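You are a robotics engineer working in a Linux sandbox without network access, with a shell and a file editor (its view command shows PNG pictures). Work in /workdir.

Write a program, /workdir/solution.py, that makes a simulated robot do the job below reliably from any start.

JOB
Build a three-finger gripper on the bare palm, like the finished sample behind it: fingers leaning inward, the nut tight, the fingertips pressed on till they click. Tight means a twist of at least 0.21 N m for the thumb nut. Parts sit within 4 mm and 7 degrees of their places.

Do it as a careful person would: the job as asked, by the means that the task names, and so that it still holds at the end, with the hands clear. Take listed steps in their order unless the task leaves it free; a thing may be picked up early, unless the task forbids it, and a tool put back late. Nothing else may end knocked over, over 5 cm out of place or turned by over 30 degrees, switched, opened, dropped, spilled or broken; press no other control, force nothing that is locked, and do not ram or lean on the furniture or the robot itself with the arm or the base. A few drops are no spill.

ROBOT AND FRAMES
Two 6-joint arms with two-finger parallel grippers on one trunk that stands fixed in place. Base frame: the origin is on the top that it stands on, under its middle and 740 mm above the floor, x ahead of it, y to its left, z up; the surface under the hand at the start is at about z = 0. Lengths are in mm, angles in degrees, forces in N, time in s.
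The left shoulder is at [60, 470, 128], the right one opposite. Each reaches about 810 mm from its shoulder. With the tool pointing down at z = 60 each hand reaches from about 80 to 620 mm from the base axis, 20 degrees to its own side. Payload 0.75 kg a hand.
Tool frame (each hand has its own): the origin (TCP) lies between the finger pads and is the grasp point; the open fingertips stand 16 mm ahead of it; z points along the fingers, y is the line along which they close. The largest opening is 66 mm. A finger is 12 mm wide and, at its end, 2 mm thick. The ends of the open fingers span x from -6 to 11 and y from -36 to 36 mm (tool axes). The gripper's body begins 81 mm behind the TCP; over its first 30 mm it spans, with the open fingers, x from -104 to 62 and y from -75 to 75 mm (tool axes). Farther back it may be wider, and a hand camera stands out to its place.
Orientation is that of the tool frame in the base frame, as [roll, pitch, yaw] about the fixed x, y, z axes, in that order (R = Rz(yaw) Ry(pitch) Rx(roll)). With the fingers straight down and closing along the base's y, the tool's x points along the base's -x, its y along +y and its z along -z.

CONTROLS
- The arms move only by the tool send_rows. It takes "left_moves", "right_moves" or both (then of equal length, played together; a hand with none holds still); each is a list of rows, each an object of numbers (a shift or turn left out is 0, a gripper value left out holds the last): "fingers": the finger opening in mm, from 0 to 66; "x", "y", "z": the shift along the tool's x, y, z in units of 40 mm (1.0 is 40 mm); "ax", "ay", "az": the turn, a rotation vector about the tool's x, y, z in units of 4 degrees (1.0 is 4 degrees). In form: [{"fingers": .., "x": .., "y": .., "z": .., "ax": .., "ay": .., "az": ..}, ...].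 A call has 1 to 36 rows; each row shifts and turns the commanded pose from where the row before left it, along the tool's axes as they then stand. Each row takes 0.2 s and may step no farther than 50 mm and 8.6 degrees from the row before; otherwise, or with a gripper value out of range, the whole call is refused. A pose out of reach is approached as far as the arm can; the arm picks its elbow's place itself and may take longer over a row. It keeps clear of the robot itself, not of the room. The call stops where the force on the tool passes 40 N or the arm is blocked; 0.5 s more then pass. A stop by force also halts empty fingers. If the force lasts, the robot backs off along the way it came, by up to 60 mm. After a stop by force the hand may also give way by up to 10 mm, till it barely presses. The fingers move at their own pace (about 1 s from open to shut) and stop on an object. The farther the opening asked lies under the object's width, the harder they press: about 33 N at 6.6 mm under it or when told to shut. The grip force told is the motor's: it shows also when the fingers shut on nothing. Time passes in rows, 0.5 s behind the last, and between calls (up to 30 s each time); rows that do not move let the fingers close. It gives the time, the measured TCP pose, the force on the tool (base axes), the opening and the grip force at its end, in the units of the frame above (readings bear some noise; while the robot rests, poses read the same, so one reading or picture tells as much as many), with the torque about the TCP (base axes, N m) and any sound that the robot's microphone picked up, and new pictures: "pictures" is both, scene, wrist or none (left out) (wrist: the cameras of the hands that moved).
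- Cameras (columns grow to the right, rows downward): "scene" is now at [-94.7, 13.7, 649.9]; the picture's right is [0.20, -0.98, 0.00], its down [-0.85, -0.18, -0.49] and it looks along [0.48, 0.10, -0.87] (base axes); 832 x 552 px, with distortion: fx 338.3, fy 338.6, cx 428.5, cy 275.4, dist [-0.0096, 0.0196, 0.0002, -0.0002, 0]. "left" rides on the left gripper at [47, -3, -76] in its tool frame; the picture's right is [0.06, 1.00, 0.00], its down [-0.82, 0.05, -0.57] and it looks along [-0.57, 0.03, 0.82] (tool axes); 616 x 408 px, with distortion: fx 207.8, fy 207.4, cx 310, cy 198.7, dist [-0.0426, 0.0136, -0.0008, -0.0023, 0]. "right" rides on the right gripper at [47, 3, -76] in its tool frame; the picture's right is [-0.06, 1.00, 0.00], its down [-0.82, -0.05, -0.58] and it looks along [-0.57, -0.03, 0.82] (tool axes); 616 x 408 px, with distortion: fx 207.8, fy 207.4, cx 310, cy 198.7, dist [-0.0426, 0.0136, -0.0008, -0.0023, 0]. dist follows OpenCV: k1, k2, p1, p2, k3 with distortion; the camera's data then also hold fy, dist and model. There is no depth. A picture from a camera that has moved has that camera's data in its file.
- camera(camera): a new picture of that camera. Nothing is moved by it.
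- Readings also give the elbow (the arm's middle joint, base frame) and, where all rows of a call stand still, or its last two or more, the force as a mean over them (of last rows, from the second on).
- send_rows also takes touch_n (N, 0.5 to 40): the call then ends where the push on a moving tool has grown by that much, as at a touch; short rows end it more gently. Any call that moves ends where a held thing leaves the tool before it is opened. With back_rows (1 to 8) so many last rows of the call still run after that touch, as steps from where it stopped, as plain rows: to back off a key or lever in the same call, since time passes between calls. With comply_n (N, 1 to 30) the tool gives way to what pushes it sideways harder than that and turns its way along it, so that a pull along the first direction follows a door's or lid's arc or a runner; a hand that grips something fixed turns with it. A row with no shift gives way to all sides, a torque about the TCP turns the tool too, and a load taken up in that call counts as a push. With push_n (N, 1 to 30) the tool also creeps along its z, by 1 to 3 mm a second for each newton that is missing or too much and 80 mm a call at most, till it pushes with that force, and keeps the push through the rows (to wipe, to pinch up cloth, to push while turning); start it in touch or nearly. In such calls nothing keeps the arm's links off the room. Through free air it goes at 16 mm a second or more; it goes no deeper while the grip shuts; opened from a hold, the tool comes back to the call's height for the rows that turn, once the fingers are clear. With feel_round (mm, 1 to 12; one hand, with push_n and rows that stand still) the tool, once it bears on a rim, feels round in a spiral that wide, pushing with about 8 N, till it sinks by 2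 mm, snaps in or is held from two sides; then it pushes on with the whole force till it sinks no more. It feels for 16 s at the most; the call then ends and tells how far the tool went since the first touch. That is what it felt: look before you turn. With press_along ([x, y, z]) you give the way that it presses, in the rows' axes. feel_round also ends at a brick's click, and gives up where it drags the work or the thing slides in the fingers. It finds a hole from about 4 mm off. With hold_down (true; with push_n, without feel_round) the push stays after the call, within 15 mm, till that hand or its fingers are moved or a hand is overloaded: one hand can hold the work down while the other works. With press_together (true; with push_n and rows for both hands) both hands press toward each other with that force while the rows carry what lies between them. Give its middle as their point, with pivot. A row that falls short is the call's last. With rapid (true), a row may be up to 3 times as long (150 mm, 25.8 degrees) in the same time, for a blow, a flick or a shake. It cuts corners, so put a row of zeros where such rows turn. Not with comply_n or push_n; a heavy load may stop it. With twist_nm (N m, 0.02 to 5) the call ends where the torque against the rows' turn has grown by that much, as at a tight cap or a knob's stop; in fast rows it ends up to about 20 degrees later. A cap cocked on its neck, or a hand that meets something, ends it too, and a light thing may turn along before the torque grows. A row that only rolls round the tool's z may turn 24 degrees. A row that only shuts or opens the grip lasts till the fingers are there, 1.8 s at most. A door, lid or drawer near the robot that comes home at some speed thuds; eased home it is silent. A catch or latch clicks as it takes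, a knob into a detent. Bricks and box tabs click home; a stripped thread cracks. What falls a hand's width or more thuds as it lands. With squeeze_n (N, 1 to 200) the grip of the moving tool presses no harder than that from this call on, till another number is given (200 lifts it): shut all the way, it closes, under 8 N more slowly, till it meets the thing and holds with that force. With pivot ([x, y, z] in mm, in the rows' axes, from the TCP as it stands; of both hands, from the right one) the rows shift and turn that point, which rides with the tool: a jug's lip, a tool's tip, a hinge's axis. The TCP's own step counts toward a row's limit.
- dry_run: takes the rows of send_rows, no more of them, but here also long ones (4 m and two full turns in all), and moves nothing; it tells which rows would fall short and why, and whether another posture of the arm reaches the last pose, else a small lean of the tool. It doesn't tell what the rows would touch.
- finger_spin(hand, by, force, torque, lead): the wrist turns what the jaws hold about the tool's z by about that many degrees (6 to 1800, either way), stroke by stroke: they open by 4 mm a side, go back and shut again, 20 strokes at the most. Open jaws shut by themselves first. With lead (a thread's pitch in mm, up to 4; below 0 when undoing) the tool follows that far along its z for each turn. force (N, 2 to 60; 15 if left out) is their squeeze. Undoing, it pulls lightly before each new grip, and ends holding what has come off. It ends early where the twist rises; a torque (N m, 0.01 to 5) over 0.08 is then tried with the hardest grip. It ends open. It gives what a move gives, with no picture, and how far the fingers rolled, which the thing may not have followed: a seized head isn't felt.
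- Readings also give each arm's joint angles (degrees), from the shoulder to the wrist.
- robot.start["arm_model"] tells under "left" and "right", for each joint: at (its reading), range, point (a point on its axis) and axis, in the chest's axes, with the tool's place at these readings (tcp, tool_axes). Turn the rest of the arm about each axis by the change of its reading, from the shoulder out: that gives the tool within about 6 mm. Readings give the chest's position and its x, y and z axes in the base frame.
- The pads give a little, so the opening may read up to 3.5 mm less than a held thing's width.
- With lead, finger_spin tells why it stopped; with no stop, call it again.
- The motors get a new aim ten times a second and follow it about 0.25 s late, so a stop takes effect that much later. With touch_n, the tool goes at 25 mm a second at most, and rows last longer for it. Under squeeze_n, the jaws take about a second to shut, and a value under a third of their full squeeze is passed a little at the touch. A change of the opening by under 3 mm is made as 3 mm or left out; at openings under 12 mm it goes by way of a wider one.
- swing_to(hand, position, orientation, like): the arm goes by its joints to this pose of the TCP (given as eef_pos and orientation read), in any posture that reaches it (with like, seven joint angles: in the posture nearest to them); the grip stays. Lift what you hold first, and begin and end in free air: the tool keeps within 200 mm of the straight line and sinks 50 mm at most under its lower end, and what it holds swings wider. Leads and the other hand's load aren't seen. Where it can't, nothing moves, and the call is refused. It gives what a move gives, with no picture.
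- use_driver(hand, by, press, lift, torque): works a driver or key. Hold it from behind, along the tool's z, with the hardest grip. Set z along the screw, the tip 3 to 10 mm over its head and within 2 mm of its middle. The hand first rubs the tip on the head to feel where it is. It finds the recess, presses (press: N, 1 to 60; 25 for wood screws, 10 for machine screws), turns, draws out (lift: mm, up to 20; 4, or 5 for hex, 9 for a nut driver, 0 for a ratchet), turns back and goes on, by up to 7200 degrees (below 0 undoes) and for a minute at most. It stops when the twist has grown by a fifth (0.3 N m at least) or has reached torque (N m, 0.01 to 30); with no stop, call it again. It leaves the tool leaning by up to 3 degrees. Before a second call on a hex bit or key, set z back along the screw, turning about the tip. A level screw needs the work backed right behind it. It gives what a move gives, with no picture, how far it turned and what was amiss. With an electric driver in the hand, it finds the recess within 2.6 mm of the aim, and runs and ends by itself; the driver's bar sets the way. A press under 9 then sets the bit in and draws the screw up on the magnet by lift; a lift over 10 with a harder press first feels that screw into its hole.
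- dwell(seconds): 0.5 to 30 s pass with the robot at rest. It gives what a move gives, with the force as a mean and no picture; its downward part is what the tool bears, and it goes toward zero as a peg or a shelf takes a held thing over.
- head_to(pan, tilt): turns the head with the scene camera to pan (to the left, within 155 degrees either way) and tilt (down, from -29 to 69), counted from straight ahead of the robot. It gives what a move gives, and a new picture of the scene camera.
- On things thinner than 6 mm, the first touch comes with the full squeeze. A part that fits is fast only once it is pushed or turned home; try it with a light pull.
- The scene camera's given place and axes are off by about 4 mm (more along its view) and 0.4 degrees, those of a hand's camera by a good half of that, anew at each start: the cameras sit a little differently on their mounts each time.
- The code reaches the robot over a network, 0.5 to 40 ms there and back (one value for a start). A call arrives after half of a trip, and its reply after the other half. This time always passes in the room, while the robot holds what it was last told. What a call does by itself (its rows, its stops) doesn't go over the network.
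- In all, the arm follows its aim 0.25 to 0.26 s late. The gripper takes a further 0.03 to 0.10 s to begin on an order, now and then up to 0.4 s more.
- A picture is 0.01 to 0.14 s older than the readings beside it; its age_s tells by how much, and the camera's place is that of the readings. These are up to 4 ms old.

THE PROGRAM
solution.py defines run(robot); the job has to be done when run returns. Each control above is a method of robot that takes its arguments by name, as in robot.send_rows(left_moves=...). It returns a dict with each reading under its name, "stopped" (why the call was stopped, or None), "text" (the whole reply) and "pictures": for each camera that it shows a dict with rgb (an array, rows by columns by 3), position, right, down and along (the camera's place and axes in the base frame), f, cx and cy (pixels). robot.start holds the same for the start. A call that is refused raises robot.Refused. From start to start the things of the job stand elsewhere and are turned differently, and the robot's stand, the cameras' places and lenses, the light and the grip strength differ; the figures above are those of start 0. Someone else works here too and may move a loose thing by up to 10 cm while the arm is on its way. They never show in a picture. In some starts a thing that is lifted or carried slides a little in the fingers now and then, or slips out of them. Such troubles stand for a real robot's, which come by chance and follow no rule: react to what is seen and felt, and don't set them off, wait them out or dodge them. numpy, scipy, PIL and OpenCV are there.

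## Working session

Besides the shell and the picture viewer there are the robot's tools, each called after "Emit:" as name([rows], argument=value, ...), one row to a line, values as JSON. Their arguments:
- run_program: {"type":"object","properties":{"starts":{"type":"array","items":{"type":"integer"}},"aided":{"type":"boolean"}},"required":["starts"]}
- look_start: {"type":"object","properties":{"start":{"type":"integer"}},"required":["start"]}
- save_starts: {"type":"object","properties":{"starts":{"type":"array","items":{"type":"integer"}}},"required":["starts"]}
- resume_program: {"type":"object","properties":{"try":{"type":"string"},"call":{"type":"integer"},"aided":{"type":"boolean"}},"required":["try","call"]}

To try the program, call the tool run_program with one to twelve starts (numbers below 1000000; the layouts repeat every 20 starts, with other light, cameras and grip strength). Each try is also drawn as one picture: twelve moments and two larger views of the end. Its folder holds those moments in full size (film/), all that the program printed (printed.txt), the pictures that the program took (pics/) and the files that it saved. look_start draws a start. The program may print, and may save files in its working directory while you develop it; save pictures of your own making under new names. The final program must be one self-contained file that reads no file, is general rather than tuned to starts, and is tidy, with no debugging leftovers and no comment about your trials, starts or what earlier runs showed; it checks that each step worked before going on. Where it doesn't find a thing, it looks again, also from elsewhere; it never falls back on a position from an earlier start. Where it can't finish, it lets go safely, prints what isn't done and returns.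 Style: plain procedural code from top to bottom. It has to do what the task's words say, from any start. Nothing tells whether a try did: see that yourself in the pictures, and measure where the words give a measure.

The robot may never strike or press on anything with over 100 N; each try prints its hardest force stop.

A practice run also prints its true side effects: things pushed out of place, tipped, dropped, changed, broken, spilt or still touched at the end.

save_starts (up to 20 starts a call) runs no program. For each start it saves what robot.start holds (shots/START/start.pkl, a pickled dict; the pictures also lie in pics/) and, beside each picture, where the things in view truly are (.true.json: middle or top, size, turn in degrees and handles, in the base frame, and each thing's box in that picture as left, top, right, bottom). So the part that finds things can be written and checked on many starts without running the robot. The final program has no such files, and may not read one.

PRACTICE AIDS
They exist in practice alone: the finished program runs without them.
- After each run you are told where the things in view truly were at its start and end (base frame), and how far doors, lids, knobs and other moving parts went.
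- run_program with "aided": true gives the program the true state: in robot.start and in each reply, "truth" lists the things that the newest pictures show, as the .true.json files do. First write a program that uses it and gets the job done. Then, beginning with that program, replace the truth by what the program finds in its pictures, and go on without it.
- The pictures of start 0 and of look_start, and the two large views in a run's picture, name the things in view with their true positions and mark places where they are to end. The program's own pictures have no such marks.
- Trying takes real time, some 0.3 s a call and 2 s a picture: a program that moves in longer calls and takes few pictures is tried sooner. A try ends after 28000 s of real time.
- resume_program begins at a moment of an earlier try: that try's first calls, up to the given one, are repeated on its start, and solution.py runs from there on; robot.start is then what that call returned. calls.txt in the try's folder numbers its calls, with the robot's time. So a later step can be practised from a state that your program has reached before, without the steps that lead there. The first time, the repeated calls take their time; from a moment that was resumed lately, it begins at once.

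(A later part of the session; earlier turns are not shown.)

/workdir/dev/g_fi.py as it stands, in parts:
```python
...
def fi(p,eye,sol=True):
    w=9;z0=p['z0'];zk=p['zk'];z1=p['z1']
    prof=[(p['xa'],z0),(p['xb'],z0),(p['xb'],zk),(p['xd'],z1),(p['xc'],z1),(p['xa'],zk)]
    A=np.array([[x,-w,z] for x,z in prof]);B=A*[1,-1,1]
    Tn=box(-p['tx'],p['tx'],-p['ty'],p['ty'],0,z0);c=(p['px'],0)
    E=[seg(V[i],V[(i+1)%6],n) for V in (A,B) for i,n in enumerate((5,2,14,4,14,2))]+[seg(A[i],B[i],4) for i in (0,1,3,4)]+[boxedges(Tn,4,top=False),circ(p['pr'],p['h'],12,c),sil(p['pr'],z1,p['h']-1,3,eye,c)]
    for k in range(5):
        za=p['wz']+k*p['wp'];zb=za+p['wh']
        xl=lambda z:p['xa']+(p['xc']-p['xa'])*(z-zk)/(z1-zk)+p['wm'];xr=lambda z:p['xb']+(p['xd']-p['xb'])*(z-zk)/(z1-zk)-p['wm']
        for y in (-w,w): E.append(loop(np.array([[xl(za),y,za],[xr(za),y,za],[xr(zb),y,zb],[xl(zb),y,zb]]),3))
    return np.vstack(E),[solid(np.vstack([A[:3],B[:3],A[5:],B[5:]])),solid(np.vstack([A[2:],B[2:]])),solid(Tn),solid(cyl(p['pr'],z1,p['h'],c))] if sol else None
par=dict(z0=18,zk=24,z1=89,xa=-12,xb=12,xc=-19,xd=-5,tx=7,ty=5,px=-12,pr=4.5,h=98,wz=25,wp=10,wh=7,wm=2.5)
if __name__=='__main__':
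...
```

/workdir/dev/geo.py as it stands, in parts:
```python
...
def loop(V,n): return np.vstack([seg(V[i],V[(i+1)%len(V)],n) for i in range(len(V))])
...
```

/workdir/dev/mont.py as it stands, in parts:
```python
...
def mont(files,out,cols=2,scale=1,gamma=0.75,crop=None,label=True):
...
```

View /tmp/a.png

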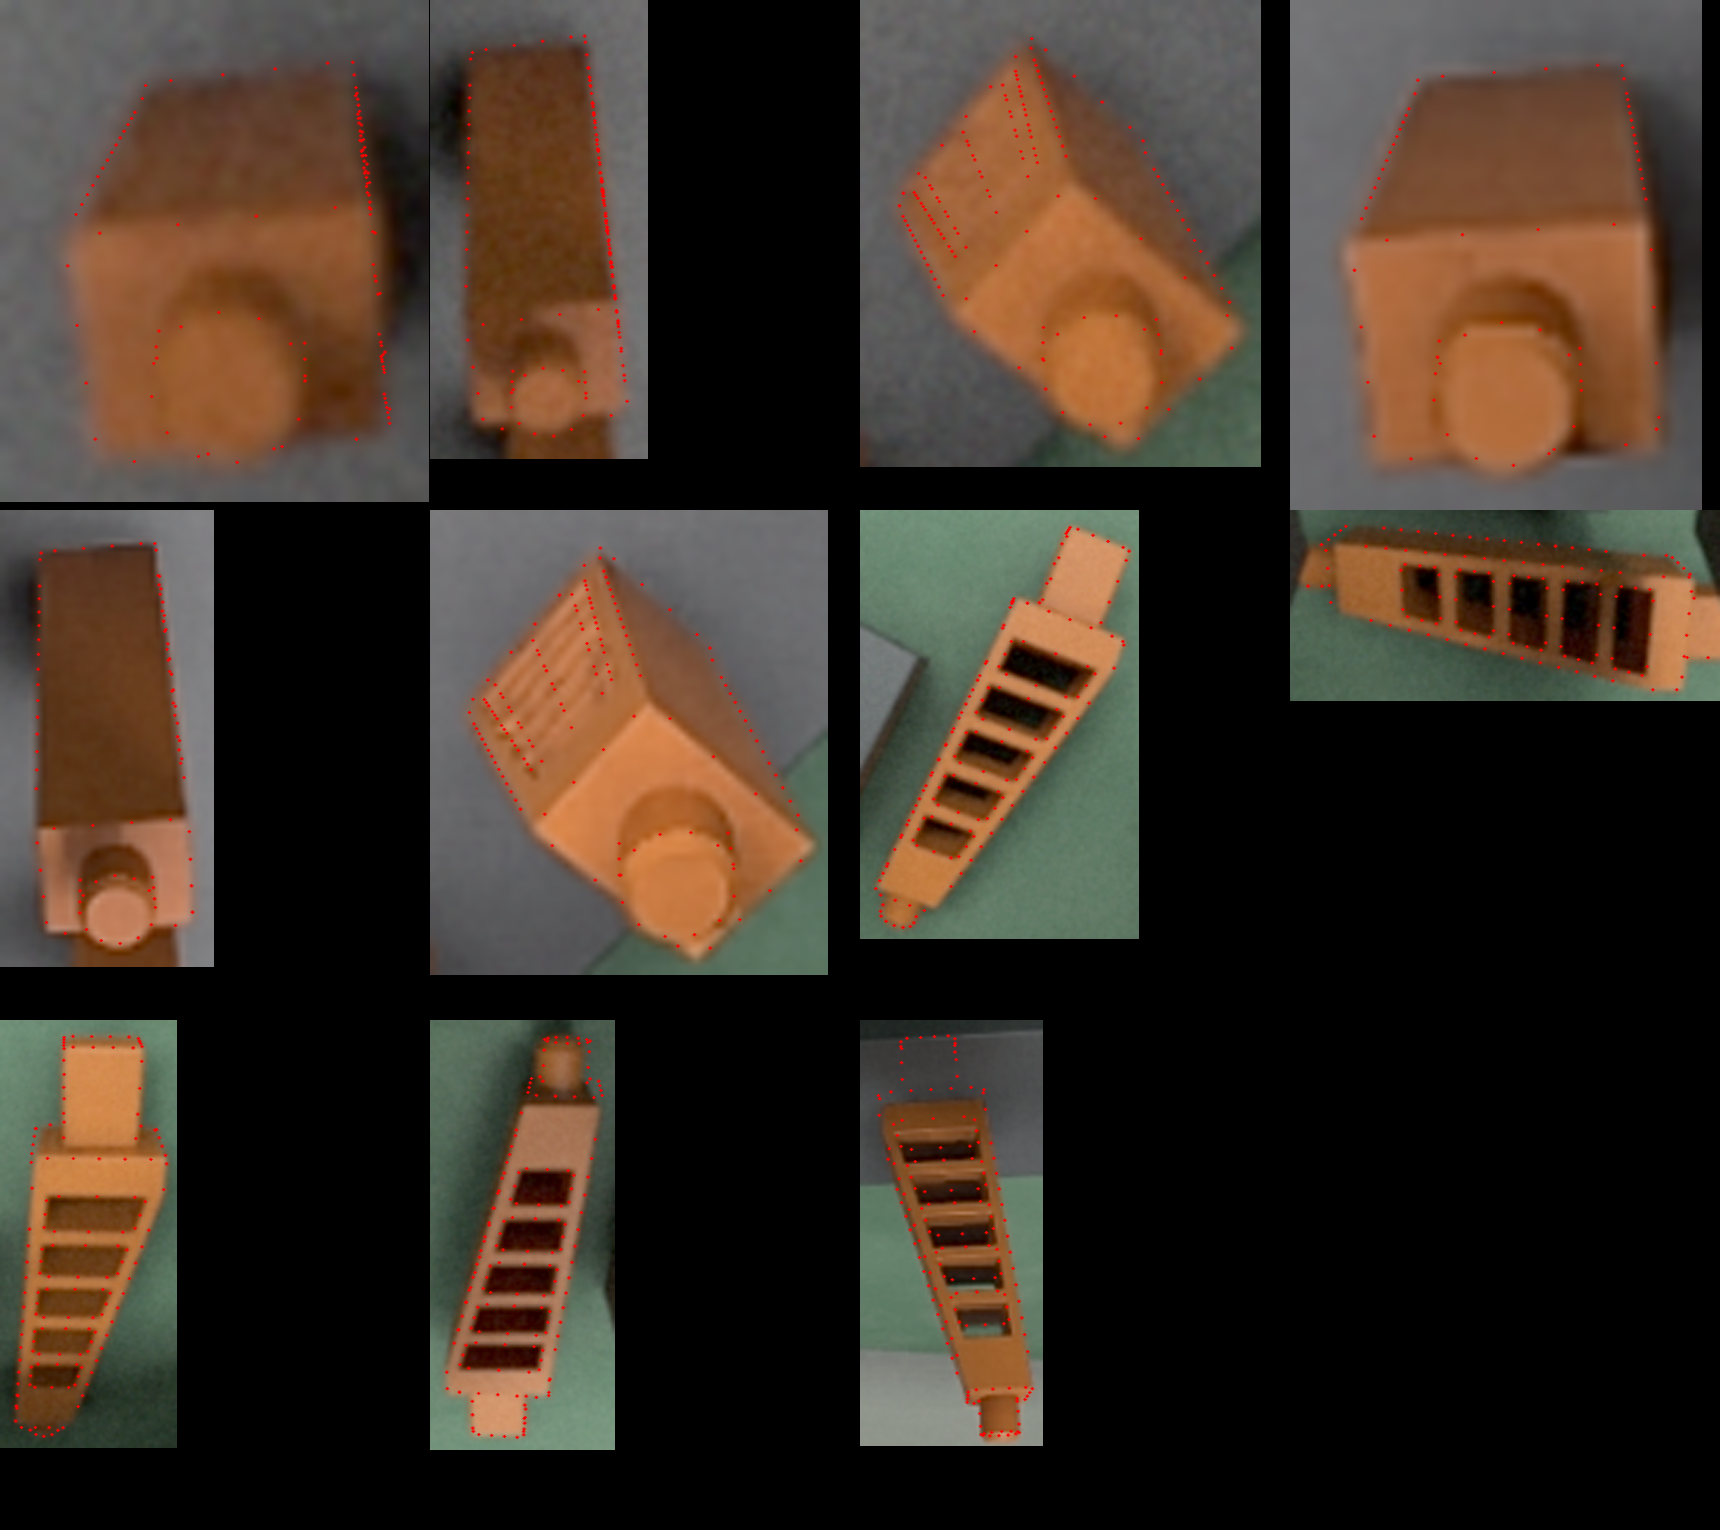

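```bash
cd /workdir/dev; export OMP_NUM_THREADS=1 OPENBLAS_NUM_THREADS=1; python3 - <<'E'
s=open('g_fi.py').read()
s=s.replace("A=np.array([[x,-w,z] for x,z in prof])","W=lambda z:p['w0']+(p['w1']-p['w0'])*(z-z0)/(z1-z0);A=np.array([[x,-W(z),z] for x,z in prof])")
s=s.replace("for y in (-w,w): E.append(loop(np.array([[xl(za),y,za],[xr(za),y,za],[xr(zb),y,zb],[xl(zb),y,zb]]),3))","for y in (-1,1): E.append(loop(np.array([[xl(za),y*W(za),za],[xr(za),y*W(za),za],[xr(zb),y*W(zb),zb],[xl(zb),y*W(zb),zb]]),3))")
s=s.replace("par=dict(z0=18,","par=dict(w0=8.2,w1=9,z0=18,").replace("(5,2,14,4,14,2)","(5,2,14,8,14,2)").replace("seg(A[i],B[i],4)","seg(A[i],B[i],8)")
open('g_fi.py','w').write(s)
E
sed -i 's/,fs=\[x/,fs=[x/; s/;cams.append(c);Ms.append(coarse(c,inv(c\[.T.\])@P,g_fi.fi,g_fi.par))/&/; s/+\[(.004_start0.*$//' g_fi2.py; python3 g_fi2.py | tail -1; python3 - <<'E'
import cv2,mont,glob
print(glob.glob('../runs/010_start19/pics/*right.png'))
fs=sorted(glob.glob('../runs/010_start19/pics/*right.png'))[6:9]
mont.mont([cv2.imread('/tmp/a.png')[:1000]]+[cv2.resize(cv2.hconcat([cv2.imread(f)[60:260,220:400] for f in fs]),None,fx=3.2,fy=3.2,interpolation=cv2.INTER_CUBIC)],'/tmp/a.png',1,1,1)
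E
```

```text
med res 0.163 {'w0': 9.08, 'w1': 8.71, 'z0': 18.26, 'zk': 24.54, 'z1': 90.97, 'xa': -12.24, 'xb': 12.2, 'xc': -18.77, 'xd': -5.16, 'tx': 6.66, 'ty': 4.62, 'px': -11.39, 'pr': 4.12, 'h': 98.0, 'wz': 25.6, 'wp': 10.54, 'wh': 7.44, 'wm': 2.78}
['../runs/010_start19/pics/032_right.png', '../runs/010_start19/pics/044_right.png', '../runs/010_start19/pics/047_right.png', '../runs/010_start19/pics/035_right.png', '../runs/010_start19/pics/053_right.png', '../runs/010_start19/pics/000_right.png', '../runs/010_start19/pics/024_right.png', '../runs/010_start19/pics/060_right.png', '../runs/010_start19/pics/050_right.png', '../runs/010_start19/pics/030_right.png', '../runs/010_start19/pics/041_right.png', '../runs/010_start19/pics/027_right.png']
```

View /tmp/a.png

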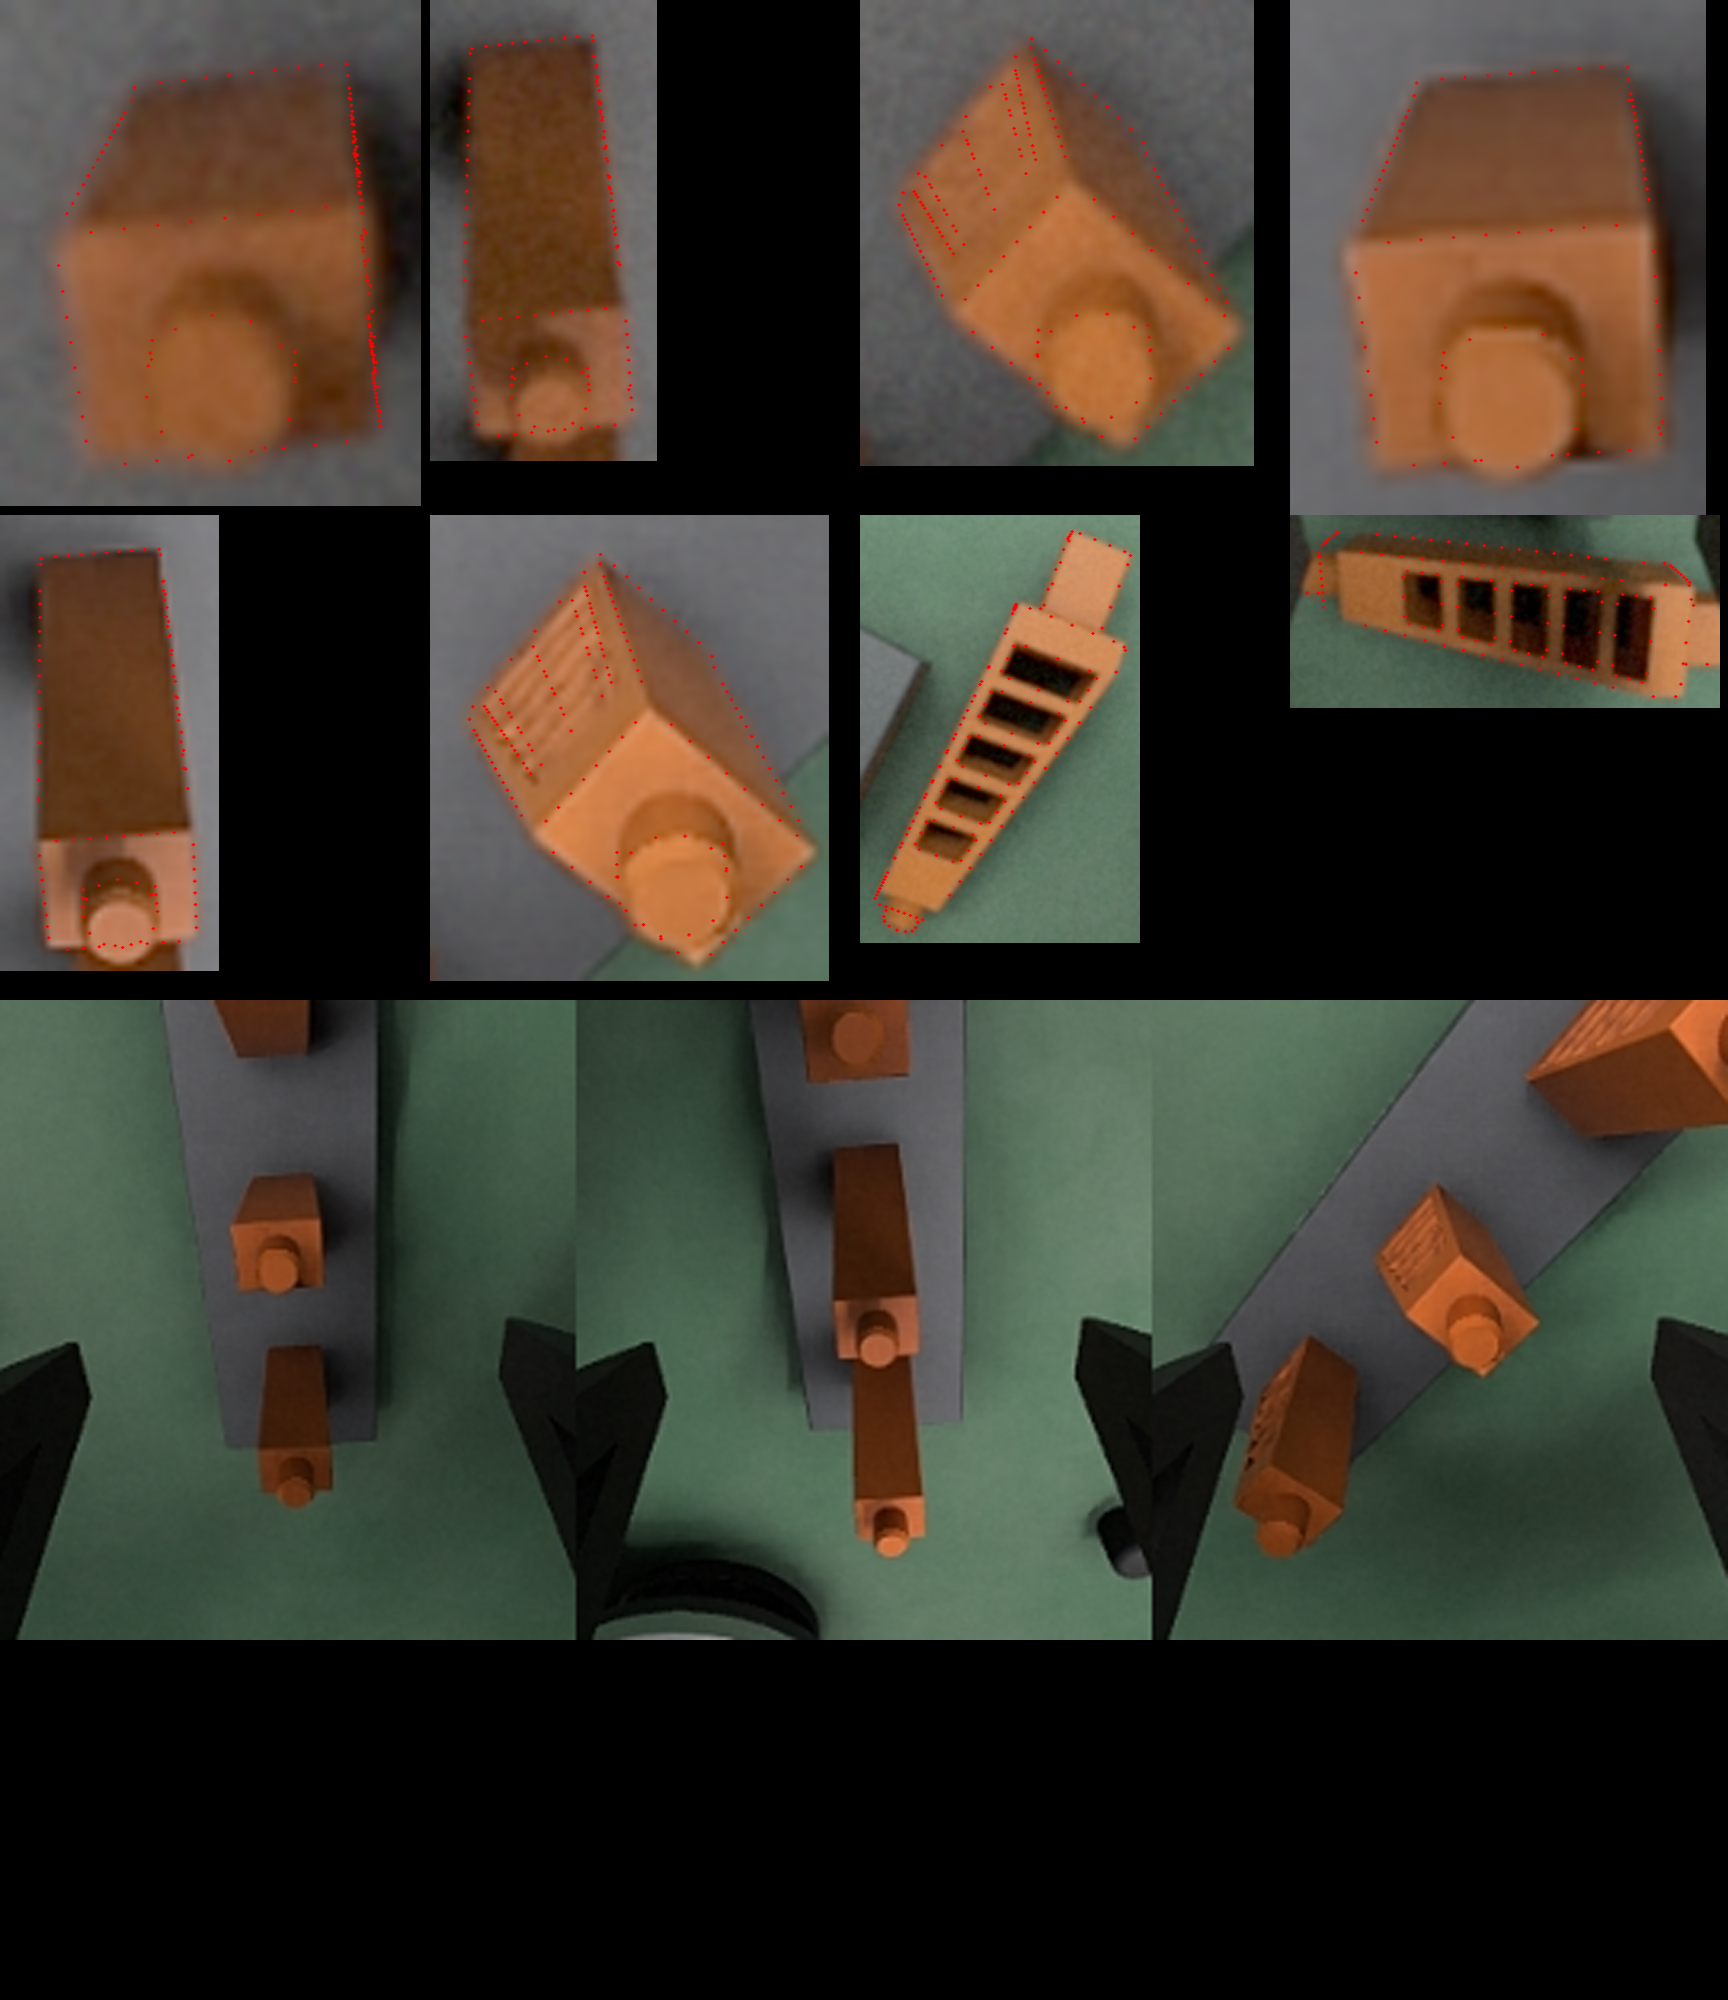

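```bash
cd /workdir && ls -la src dev runs && cat src/a_base.py src/b_shapes.py
```

```text
dev:
total 332
drwxr-xr-x 2 agent agent   4096 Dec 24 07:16 .
drwxr-xr-x 9 agent agent   4096 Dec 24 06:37 ..
-rw-r--r-- 1 agent agent 177015 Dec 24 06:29 cal1.pkl
-rw-r--r-- 1 agent agent   2335 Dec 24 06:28 cal1.py
-rw-r--r-- 1 agent agent   1914 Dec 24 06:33 cal2.py
-rw-r--r-- 1 agent agent  42235 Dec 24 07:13 core.py
-rwxr-xr-x 1 agent agent     63 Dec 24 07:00 core.sh
-rw-r--r-- 1 agent agent   3165 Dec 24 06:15 fitgeo.py
-rw-r--r-- 1 agent agent   2147 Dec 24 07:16 g_fi.py
-rw-r--r-- 1 agent agent   1920 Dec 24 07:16 g_fi2.py
-rw-r--r-- 1 agent agent   2828 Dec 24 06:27 g_jaw.py
-rw-r--r-- 1 agent agent   1129 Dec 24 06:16 g_kn.py
-rw-r--r-- 1 agent agent   1170 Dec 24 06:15 g_palm.py
-rw-r--r-- 1 agent agent   1514 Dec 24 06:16 g_rd.py
-rw-r--r-- 1 agent agent   4269 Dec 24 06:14 geo.py
-rw-r--r-- 1 agent agent    862 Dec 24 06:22 kin.py
-rw-r--r-- 1 agent agent   1585 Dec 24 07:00 lib.py
-rwxr-xr-x 1 agent agent    192 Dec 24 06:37 mk.sh
-rw-r--r-- 1 agent agent    153 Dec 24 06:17 mkx.py
-rw-r--r-- 1 agent agent   1210 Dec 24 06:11 mont.py
-rw-r--r-- 1 agent agent   3823 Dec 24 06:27 mounts.pkl
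-rw-r--r-- 1 agent agent    695 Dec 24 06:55 plot.py
-rw-r--r-- 1 agent agent   1052 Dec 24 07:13 t_close.py
-rw-r--r-- 1 agent agent   1619 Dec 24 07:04 t_scene.py
-rw-r--r-- 1 agent agent   1313 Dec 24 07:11 x_cal.py
-rw-r--r-- 1 agent agent    545 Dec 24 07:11 x_common.py
-rw-r--r-- 1 agent agent   1097 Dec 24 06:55 x_ident.py
-rw-r--r-- 1 agent agent   2474 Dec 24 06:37 x_servo.py
-rw-r--r-- 1 agent agent   2299 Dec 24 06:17 xhead.py

runs:
total 64
drwxr-xr-x 16 agent agent 4096 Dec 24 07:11 .
drwxr-xr-x  9 agent agent 4096 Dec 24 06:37 ..
drwxr-xr-x  3 agent agent 4096 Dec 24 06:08 002_start6
drwxr-xr-x  4 agent agent 4096 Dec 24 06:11 003_start0
drwxr-xr-x  4 agent agent 4096 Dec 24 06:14 004_start0
drwxr-xr-x  4 agent agent 4096 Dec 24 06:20 005_start6
drwxr-xr-x  4 agent agent 4096 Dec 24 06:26 006_start14
drwxr-xr-x  4 agent agent 4096 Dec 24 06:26 006_start3
drwxr-xr-x  4 agent agent 4096 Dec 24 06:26 006_start4
drwxr-xr-x  4 agent agent 4096 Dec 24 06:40 007_start12
drwxr-xr-x  4 agent agent 4096 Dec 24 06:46 008_start12
drwxr-xr-x  4 agent agent 4096 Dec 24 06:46 008_start3
drwxr-xr-x  4 agent agent 4096 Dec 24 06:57 009_start3
drwxr-xr-x  4 agent agent 4096 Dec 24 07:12 010_start15
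drwxr-xr-x  4 agent agent 4096 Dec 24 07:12 010_start19
drwxr-xr-x  4 agent agent 4096 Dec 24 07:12 010_start3

src:
total 64
drwxr-xr-x 2 agent agent  4096 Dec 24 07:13 .
drwxr-xr-x 9 agent agent  4096 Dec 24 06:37 ..
-rw-r--r-- 1 agent agent  1754 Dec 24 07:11 a_base.py
-rw-r--r-- 1 agent agent  7547 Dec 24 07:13 b_shapes.py
-rw-r--r-- 1 agent agent  7059 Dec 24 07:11 c_arm.py
-rw-r--r-- 1 agent agent 12999 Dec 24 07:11 d_vision.py
-rw-r--r-- 1 agent agent  4410 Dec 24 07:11 e_search.py
-rw-r--r-- 1 agent agent  3603 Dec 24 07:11 f_paths.py
-rw-r--r-- 1 agent agent  4863 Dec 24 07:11 g_look.py
"""Builds the three-finger gripper on the bare palm: knuckles, clamp plate, nut, fingers, tips.

Lengths are in mm, angles in degrees, forces in N. A pose is a 4 x 4 matrix, in the base frame
unless its name says otherwise. A part's frame has its origin at the middle of its foot, z up and,
once it is mounted, x pointing away from the palm's stud.
"""
import itertools
from types import SimpleNamespace as Record

import cv2
import numpy as np
from numpy.linalg import inv, norm
from scipy.optimize import least_squares
from scipy.spatial import ConvexHull
from scipy.spatial.transform import Rotation


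class Trouble(Exception):
    """A step did not work; the message says what was seen or felt."""


# ---------------------------------------------------------------- poses

UP = np.array([0.0, 0.0, 1.0])


def shift(x=0.0, y=0.0, z=0.0):
    pose = np.eye(4)
    pose[:3, 3] = x, y, z
    return pose


def turn(axis, degrees):
    i, j = {"x": (1, 2), "y": (2, 0), "z": (0, 1)}[axis]
    pose = np.eye(4)
    pose[i, i] = pose[j, j] = np.cos(np.radians(degrees))
    pose[j, i] = np.sin(np.radians(degrees))
    pose[i, j] = -pose[j, i]
    return pose


def from_step(step):
    """The pose given by a shift and a rotation vector."""
    pose = shift(*step[:3])
    pose[:3, :3] = cv2.Rodrigues(np.radians(np.asarray(step[3:], float)))[0]
    return pose


def to_step(pose):
    return np.r_[pose[:3, 3], Rotation.from_matrix(pose[:3, :3]).as_rotvec(degrees=True)]


def place(pose, points):
    return np.asarray(points, float) @ pose[:3, :3].T + pose[:3, 3]


def angle_between(a, b):
    return np.degrees(np.arccos(np.clip(a @ b / (norm(a) * norm(b)), -1, 1)))


def heading(vector):
    return np.degrees(np.arctan2(vector[1], vector[0]))


# ---------------------------------------------------------------- shapes

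def block(x0, x1, half_y, z0, z1):
    corners = ((x0, -half_y), (x1, -half_y), (x1, half_y), (x0, half_y))
    return np.array([[x, y, z] for z in (z0, z1) for x, y in corners], float)


def ring(radius, z, count=24, x=0.0):
    """Edge samples round a level circle. A sample is a point and the piece of edge that it stands for."""
    a = np.linspace(0, 2 * np.pi, count, endpoint=False)
    spokes = radius * np.c_[np.cos(a), np.sin(a), 0 * a]
    return np.c_[spokes + [x, 0, z], np.cross([0, 0, a[1]], spokes)]


def lathe(*profile, x=0.0):
    """Corners of a convex round body with the profile (radius, z), ..."""
    return np.vstack([ring(radius, z, 20, x)[:, :3] for radius, z in profile])


def line(a, b, spacing=2.5):
    """Edge samples along a straight edge."""
    a, b = np.array(a, float), np.array(b, float)
    count = max(1, int(norm(b - a) / spacing))
    along = (np.arange(count)[:, None] + 1) / (count + 1)
    return np.c_[a + along * (b - a), np.tile((b - a) / count, (count, 1))]


def outline(corners, spacing=2.5):
    return np.vstack([line(a, b, spacing) for a, b in zip(corners, np.roll(corners, -1, axis=0))])


def prism_edges(corners, spacing=2.5):
    low, high = np.split(corners, 2)
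    return np.vstack([outline(low, spacing), outline(high, spacing)] + [line(a, b, spacing) for a, b in zip(low, high)])


def place_edges(pose, edges):
    return np.c_[place(pose, edges[:, :3]), edges[:, 3:] @ pose[:3, :3].T]


def planes_of(corners):
    return np.unique(np.round(ConvexHull(corners).equations, 5), axis=0)


def make_shape(solids, edges=(), rounds=(), spacing=5.0, colour=None, sides=(), period=360):
    """A body made of convex solids.

    Rounds are upright cylinders (radius, z0, z1, x) whose flanks show as edges. Sides are the directions
    that can point down when it has fallen over. Turned by the period about its z, it looks the same.
    """
    planes = [planes_of(solid) for solid in solids]
    skin = list(solids)
    for solid, faces in zip(solids, planes):
        axes = [np.linspace(a, b, int((b - a) / spacing) + 2) for a, b in zip(solid.min(0), solid.max(0))]
        grid = np.stack(np.meshgrid(*axes), -1).reshape(-1, 3)
        depth = (grid @ faces[:, :3].T + faces[:, 3]).max(1)
        skin.append(grid[(depth < 0.01) & (depth > -0.8 * spacing)])
    corners = np.vstack(solids)
    middle = (corners.min(0) + corners.max(0)) / 2
    rests = []
    for down in ((0, 0, -1), *sides):
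        rest = turn("y", angle_between(np.array(down), -UP)) @ turn("z", -heading(down))
        rests.append(shift(*-place(rest, middle)[:2], -place(rest, corners)[:, 2].min()) @ rest)
    return Record(solids=solids, planes=planes, edges=np.vstack([np.zeros((0, 6)), *edges]), rounds=rounds,
                  skin=np.vstack(skin), corners=corners, middle=middle, colour=colour, rests=rests, period=period,
                  radius=norm(corners - middle, axis=1).max())


PALM_TOP = 58.5
STUD_TOP = 96.0
PEG_X = -12.0


def palm_shape():
    half = [(19.2, 8.05), (35.3, 8.05), (35.3, 13.1), (61.7, 13.1)]
    pocket = [[x, -y, PALM_TOP] for x, y in half] + [[x, y, PALM_TOP] for x, y in half[::-1]]
    edges = [ring(69, PALM_TOP, 110), ring(69, PALM_TOP - 11.5, 40)]
    edges += [outline(place(turn("z", a), pocket), 3.2) for a in (0, 120, 240)]
    solids = [lathe((69, 38), (69, PALM_TOP)), lathe((52, 0), (52, 38)), lathe((4, PALM_TOP), (4, STUD_TOP))]
    return make_shape(solids, edges, [(4, PALM_TOP, STUD_TOP - 2, 0)], 7, "grey", period=120)


def knuckle_shape():
    body, toe = block(-12.1, 12.1, 12, 0, 37.8), block(-28.2, -11, 6.9, 0, 11.3)
    toe_edges = prism_edges(toe)
    edges = [prism_edges(body), toe_edges[toe_edges[:, 0] < -13], outline(block(-7.9, 7.9, 6, 0, 37.8)[4:], 2)]
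    sides = [(0, 1, 0), (0, -1, 0), (1, 0, 0), (-26.5, 0, 16.1), (0, 0, 1)]
    return make_shape([body, toe], edges, colour="blue", sides=sides)


def finger_shape():
    def ends(z, inset=0.0):
        rise = max(0.0, z - 24.8) / 65.4
        return -12.2 - 7.0 * rise + inset, 12.0 - 17.6 * rise - inset

    def face(y, heights, inset=0.0):
        return [[ends(z, inset)[0], y, z] for z in heights] + [[ends(z, inset)[1], y, z] for z in heights[::-1]]

    half = 9.0
    tenon, foot = block(-6.8, 6.8, 4.8, 0, 19), block(*ends(18), half, 18, 24.8)
    blade = np.array(face(-half, (24.8, 90.2)) + face(half, (24.8, 90.2)))
    tenon_edges = prism_edges(tenon)
    edges = [tenon_edges[tenon_edges[:, 2] < 17], ring(4, 98, 12, PEG_X)]
    edges += [outline(np.array(face(y, (18, 24.8, 90.2))), 3) for y in (-half, half)]
    edges += [line([x, -half, z], [x, half, z]) for z in (18, 90.2) for x in ends(z)]
    edges += [outline(np.array(face(y, (z, z + 7.45), 2.75)), 4) for y in (-half, half) for z in 25.2 + 10.5 * np.arange(5)]
    sides = [(0, 1, 0), (0, -1, 0), (65.4, 0, 17.6), (-72.2, 0, -7)]
    return make_shape([tenon, foot, blade, lathe((4, 90), (4, 98), x=PEG_X)], edges, [(4, 90.2, 97, PEG_X)],
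                      colour="orange", sides=sides)


SHAPES = {
    "palm": palm_shape(),
    "knuckle": knuckle_shape(),
    "finger": finger_shape(),
    "plate": make_shape([lathe((29, 0), (29, 5.4)), lathe((11.9, 5), (11.9, 22))],
                        [ring(29, 5.4, 60), ring(11.9, 22, 28), ring(11.9, 5.4, 28), ring(4.6, 22, 16), ring(29, 0, 30)],
                        [(11.9, 5.4, 22, 0)], colour="white", sides=[(0, 0, 1), (16.6, 0, 17.1)], period=0),
    "nut": make_shape([lathe((14.8, 5), (14.8, 15)), lathe((7.5, 0), (7.5, 6))],
                      [ring(14.8, 15, 40), ring(14.8, 5, 40), ring(4.9, 15, 16), ring(7.5, 0, 20)],
                      [(14.8, 5, 15, 0)], colour="brass", sides=[(0, 0, 1), (1, 0, 0)], period=0),
    "tip": make_shape([lathe((11, 0), (11, 23), (8, 27))], [ring(11, 0, 40), ring(10, 25, 30)], [(11, 0, 23, 0)],
                      colour="black", sides=[(1, 0, 0)], period=0),
    "holder": make_shape([block(-85, 85, 28, 0, 24)], [prism_edges(block(-85, 85, 28, 0, 24), 6)], spacing=8,
                         colour="laden", period=180),
    "stand": make_shape([block(-88, 88, 88, 0, 40)], [prism_edges(block(-88, 88, 88, 0, 40), 8)], spacing=12,
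                        colour="wood", period=0),
    "sample": make_shape([lathe((54, 40), (54, 78)), lathe((71, 78), (71, 100), (52, 228))], spacing=10),
    "base": make_shape([lathe((118, 0), (118, 20)), lathe((72, 0), (72, 160)), block(-290, 0, 62, 0, 70)], spacing=20),
    "mast": make_shape([lathe((55, 0), (55, 48)), block(-42, 42, 38, 48, 108),
                        place(shift(z=90) @ turn("y", -24), block(-24, 24, 22, 0, 520))], spacing=12),
}

# One jaw, with y counted outward from its gripping face; its mirror image; and the rest of the hand.
JAW = np.array([[x, y, z] for z, xs, ys in ((16.5, (-1.6, 8.2), (0, 2.2)), (-14, (-12.5, 14.5), (1.5, 15)),
                                            (-44, (-25, 28), (4, 27)), (-81, (-24, 26), (6, 27)))
                for x in xs for y in ys], float)
JAW_EDGES = np.vstack([line((8.2, 0, 16), (-1.6, 0, 16), 1.5), line((-2.5, 0.25, 13.5), (-19, 4.8, -32), 2),
                       line((8.5, 2.8, 14.5), (13.7, 13.8, -11.3), 2)])
JAWS = {side: make_shape([JAW * [1, side, 1]], [JAW_EDGES * [1, side, 1, 1, side, 1]], spacing=8) for side in (1, -1)}
HAND = make_shape([block(-30, 30, 78, -125, -81), block(-106, 0, 26, -135, -81), block(20, 64, 12, -95, -64),
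                   block(-35, 35, 35, -225, -110)], spacing=15)
```

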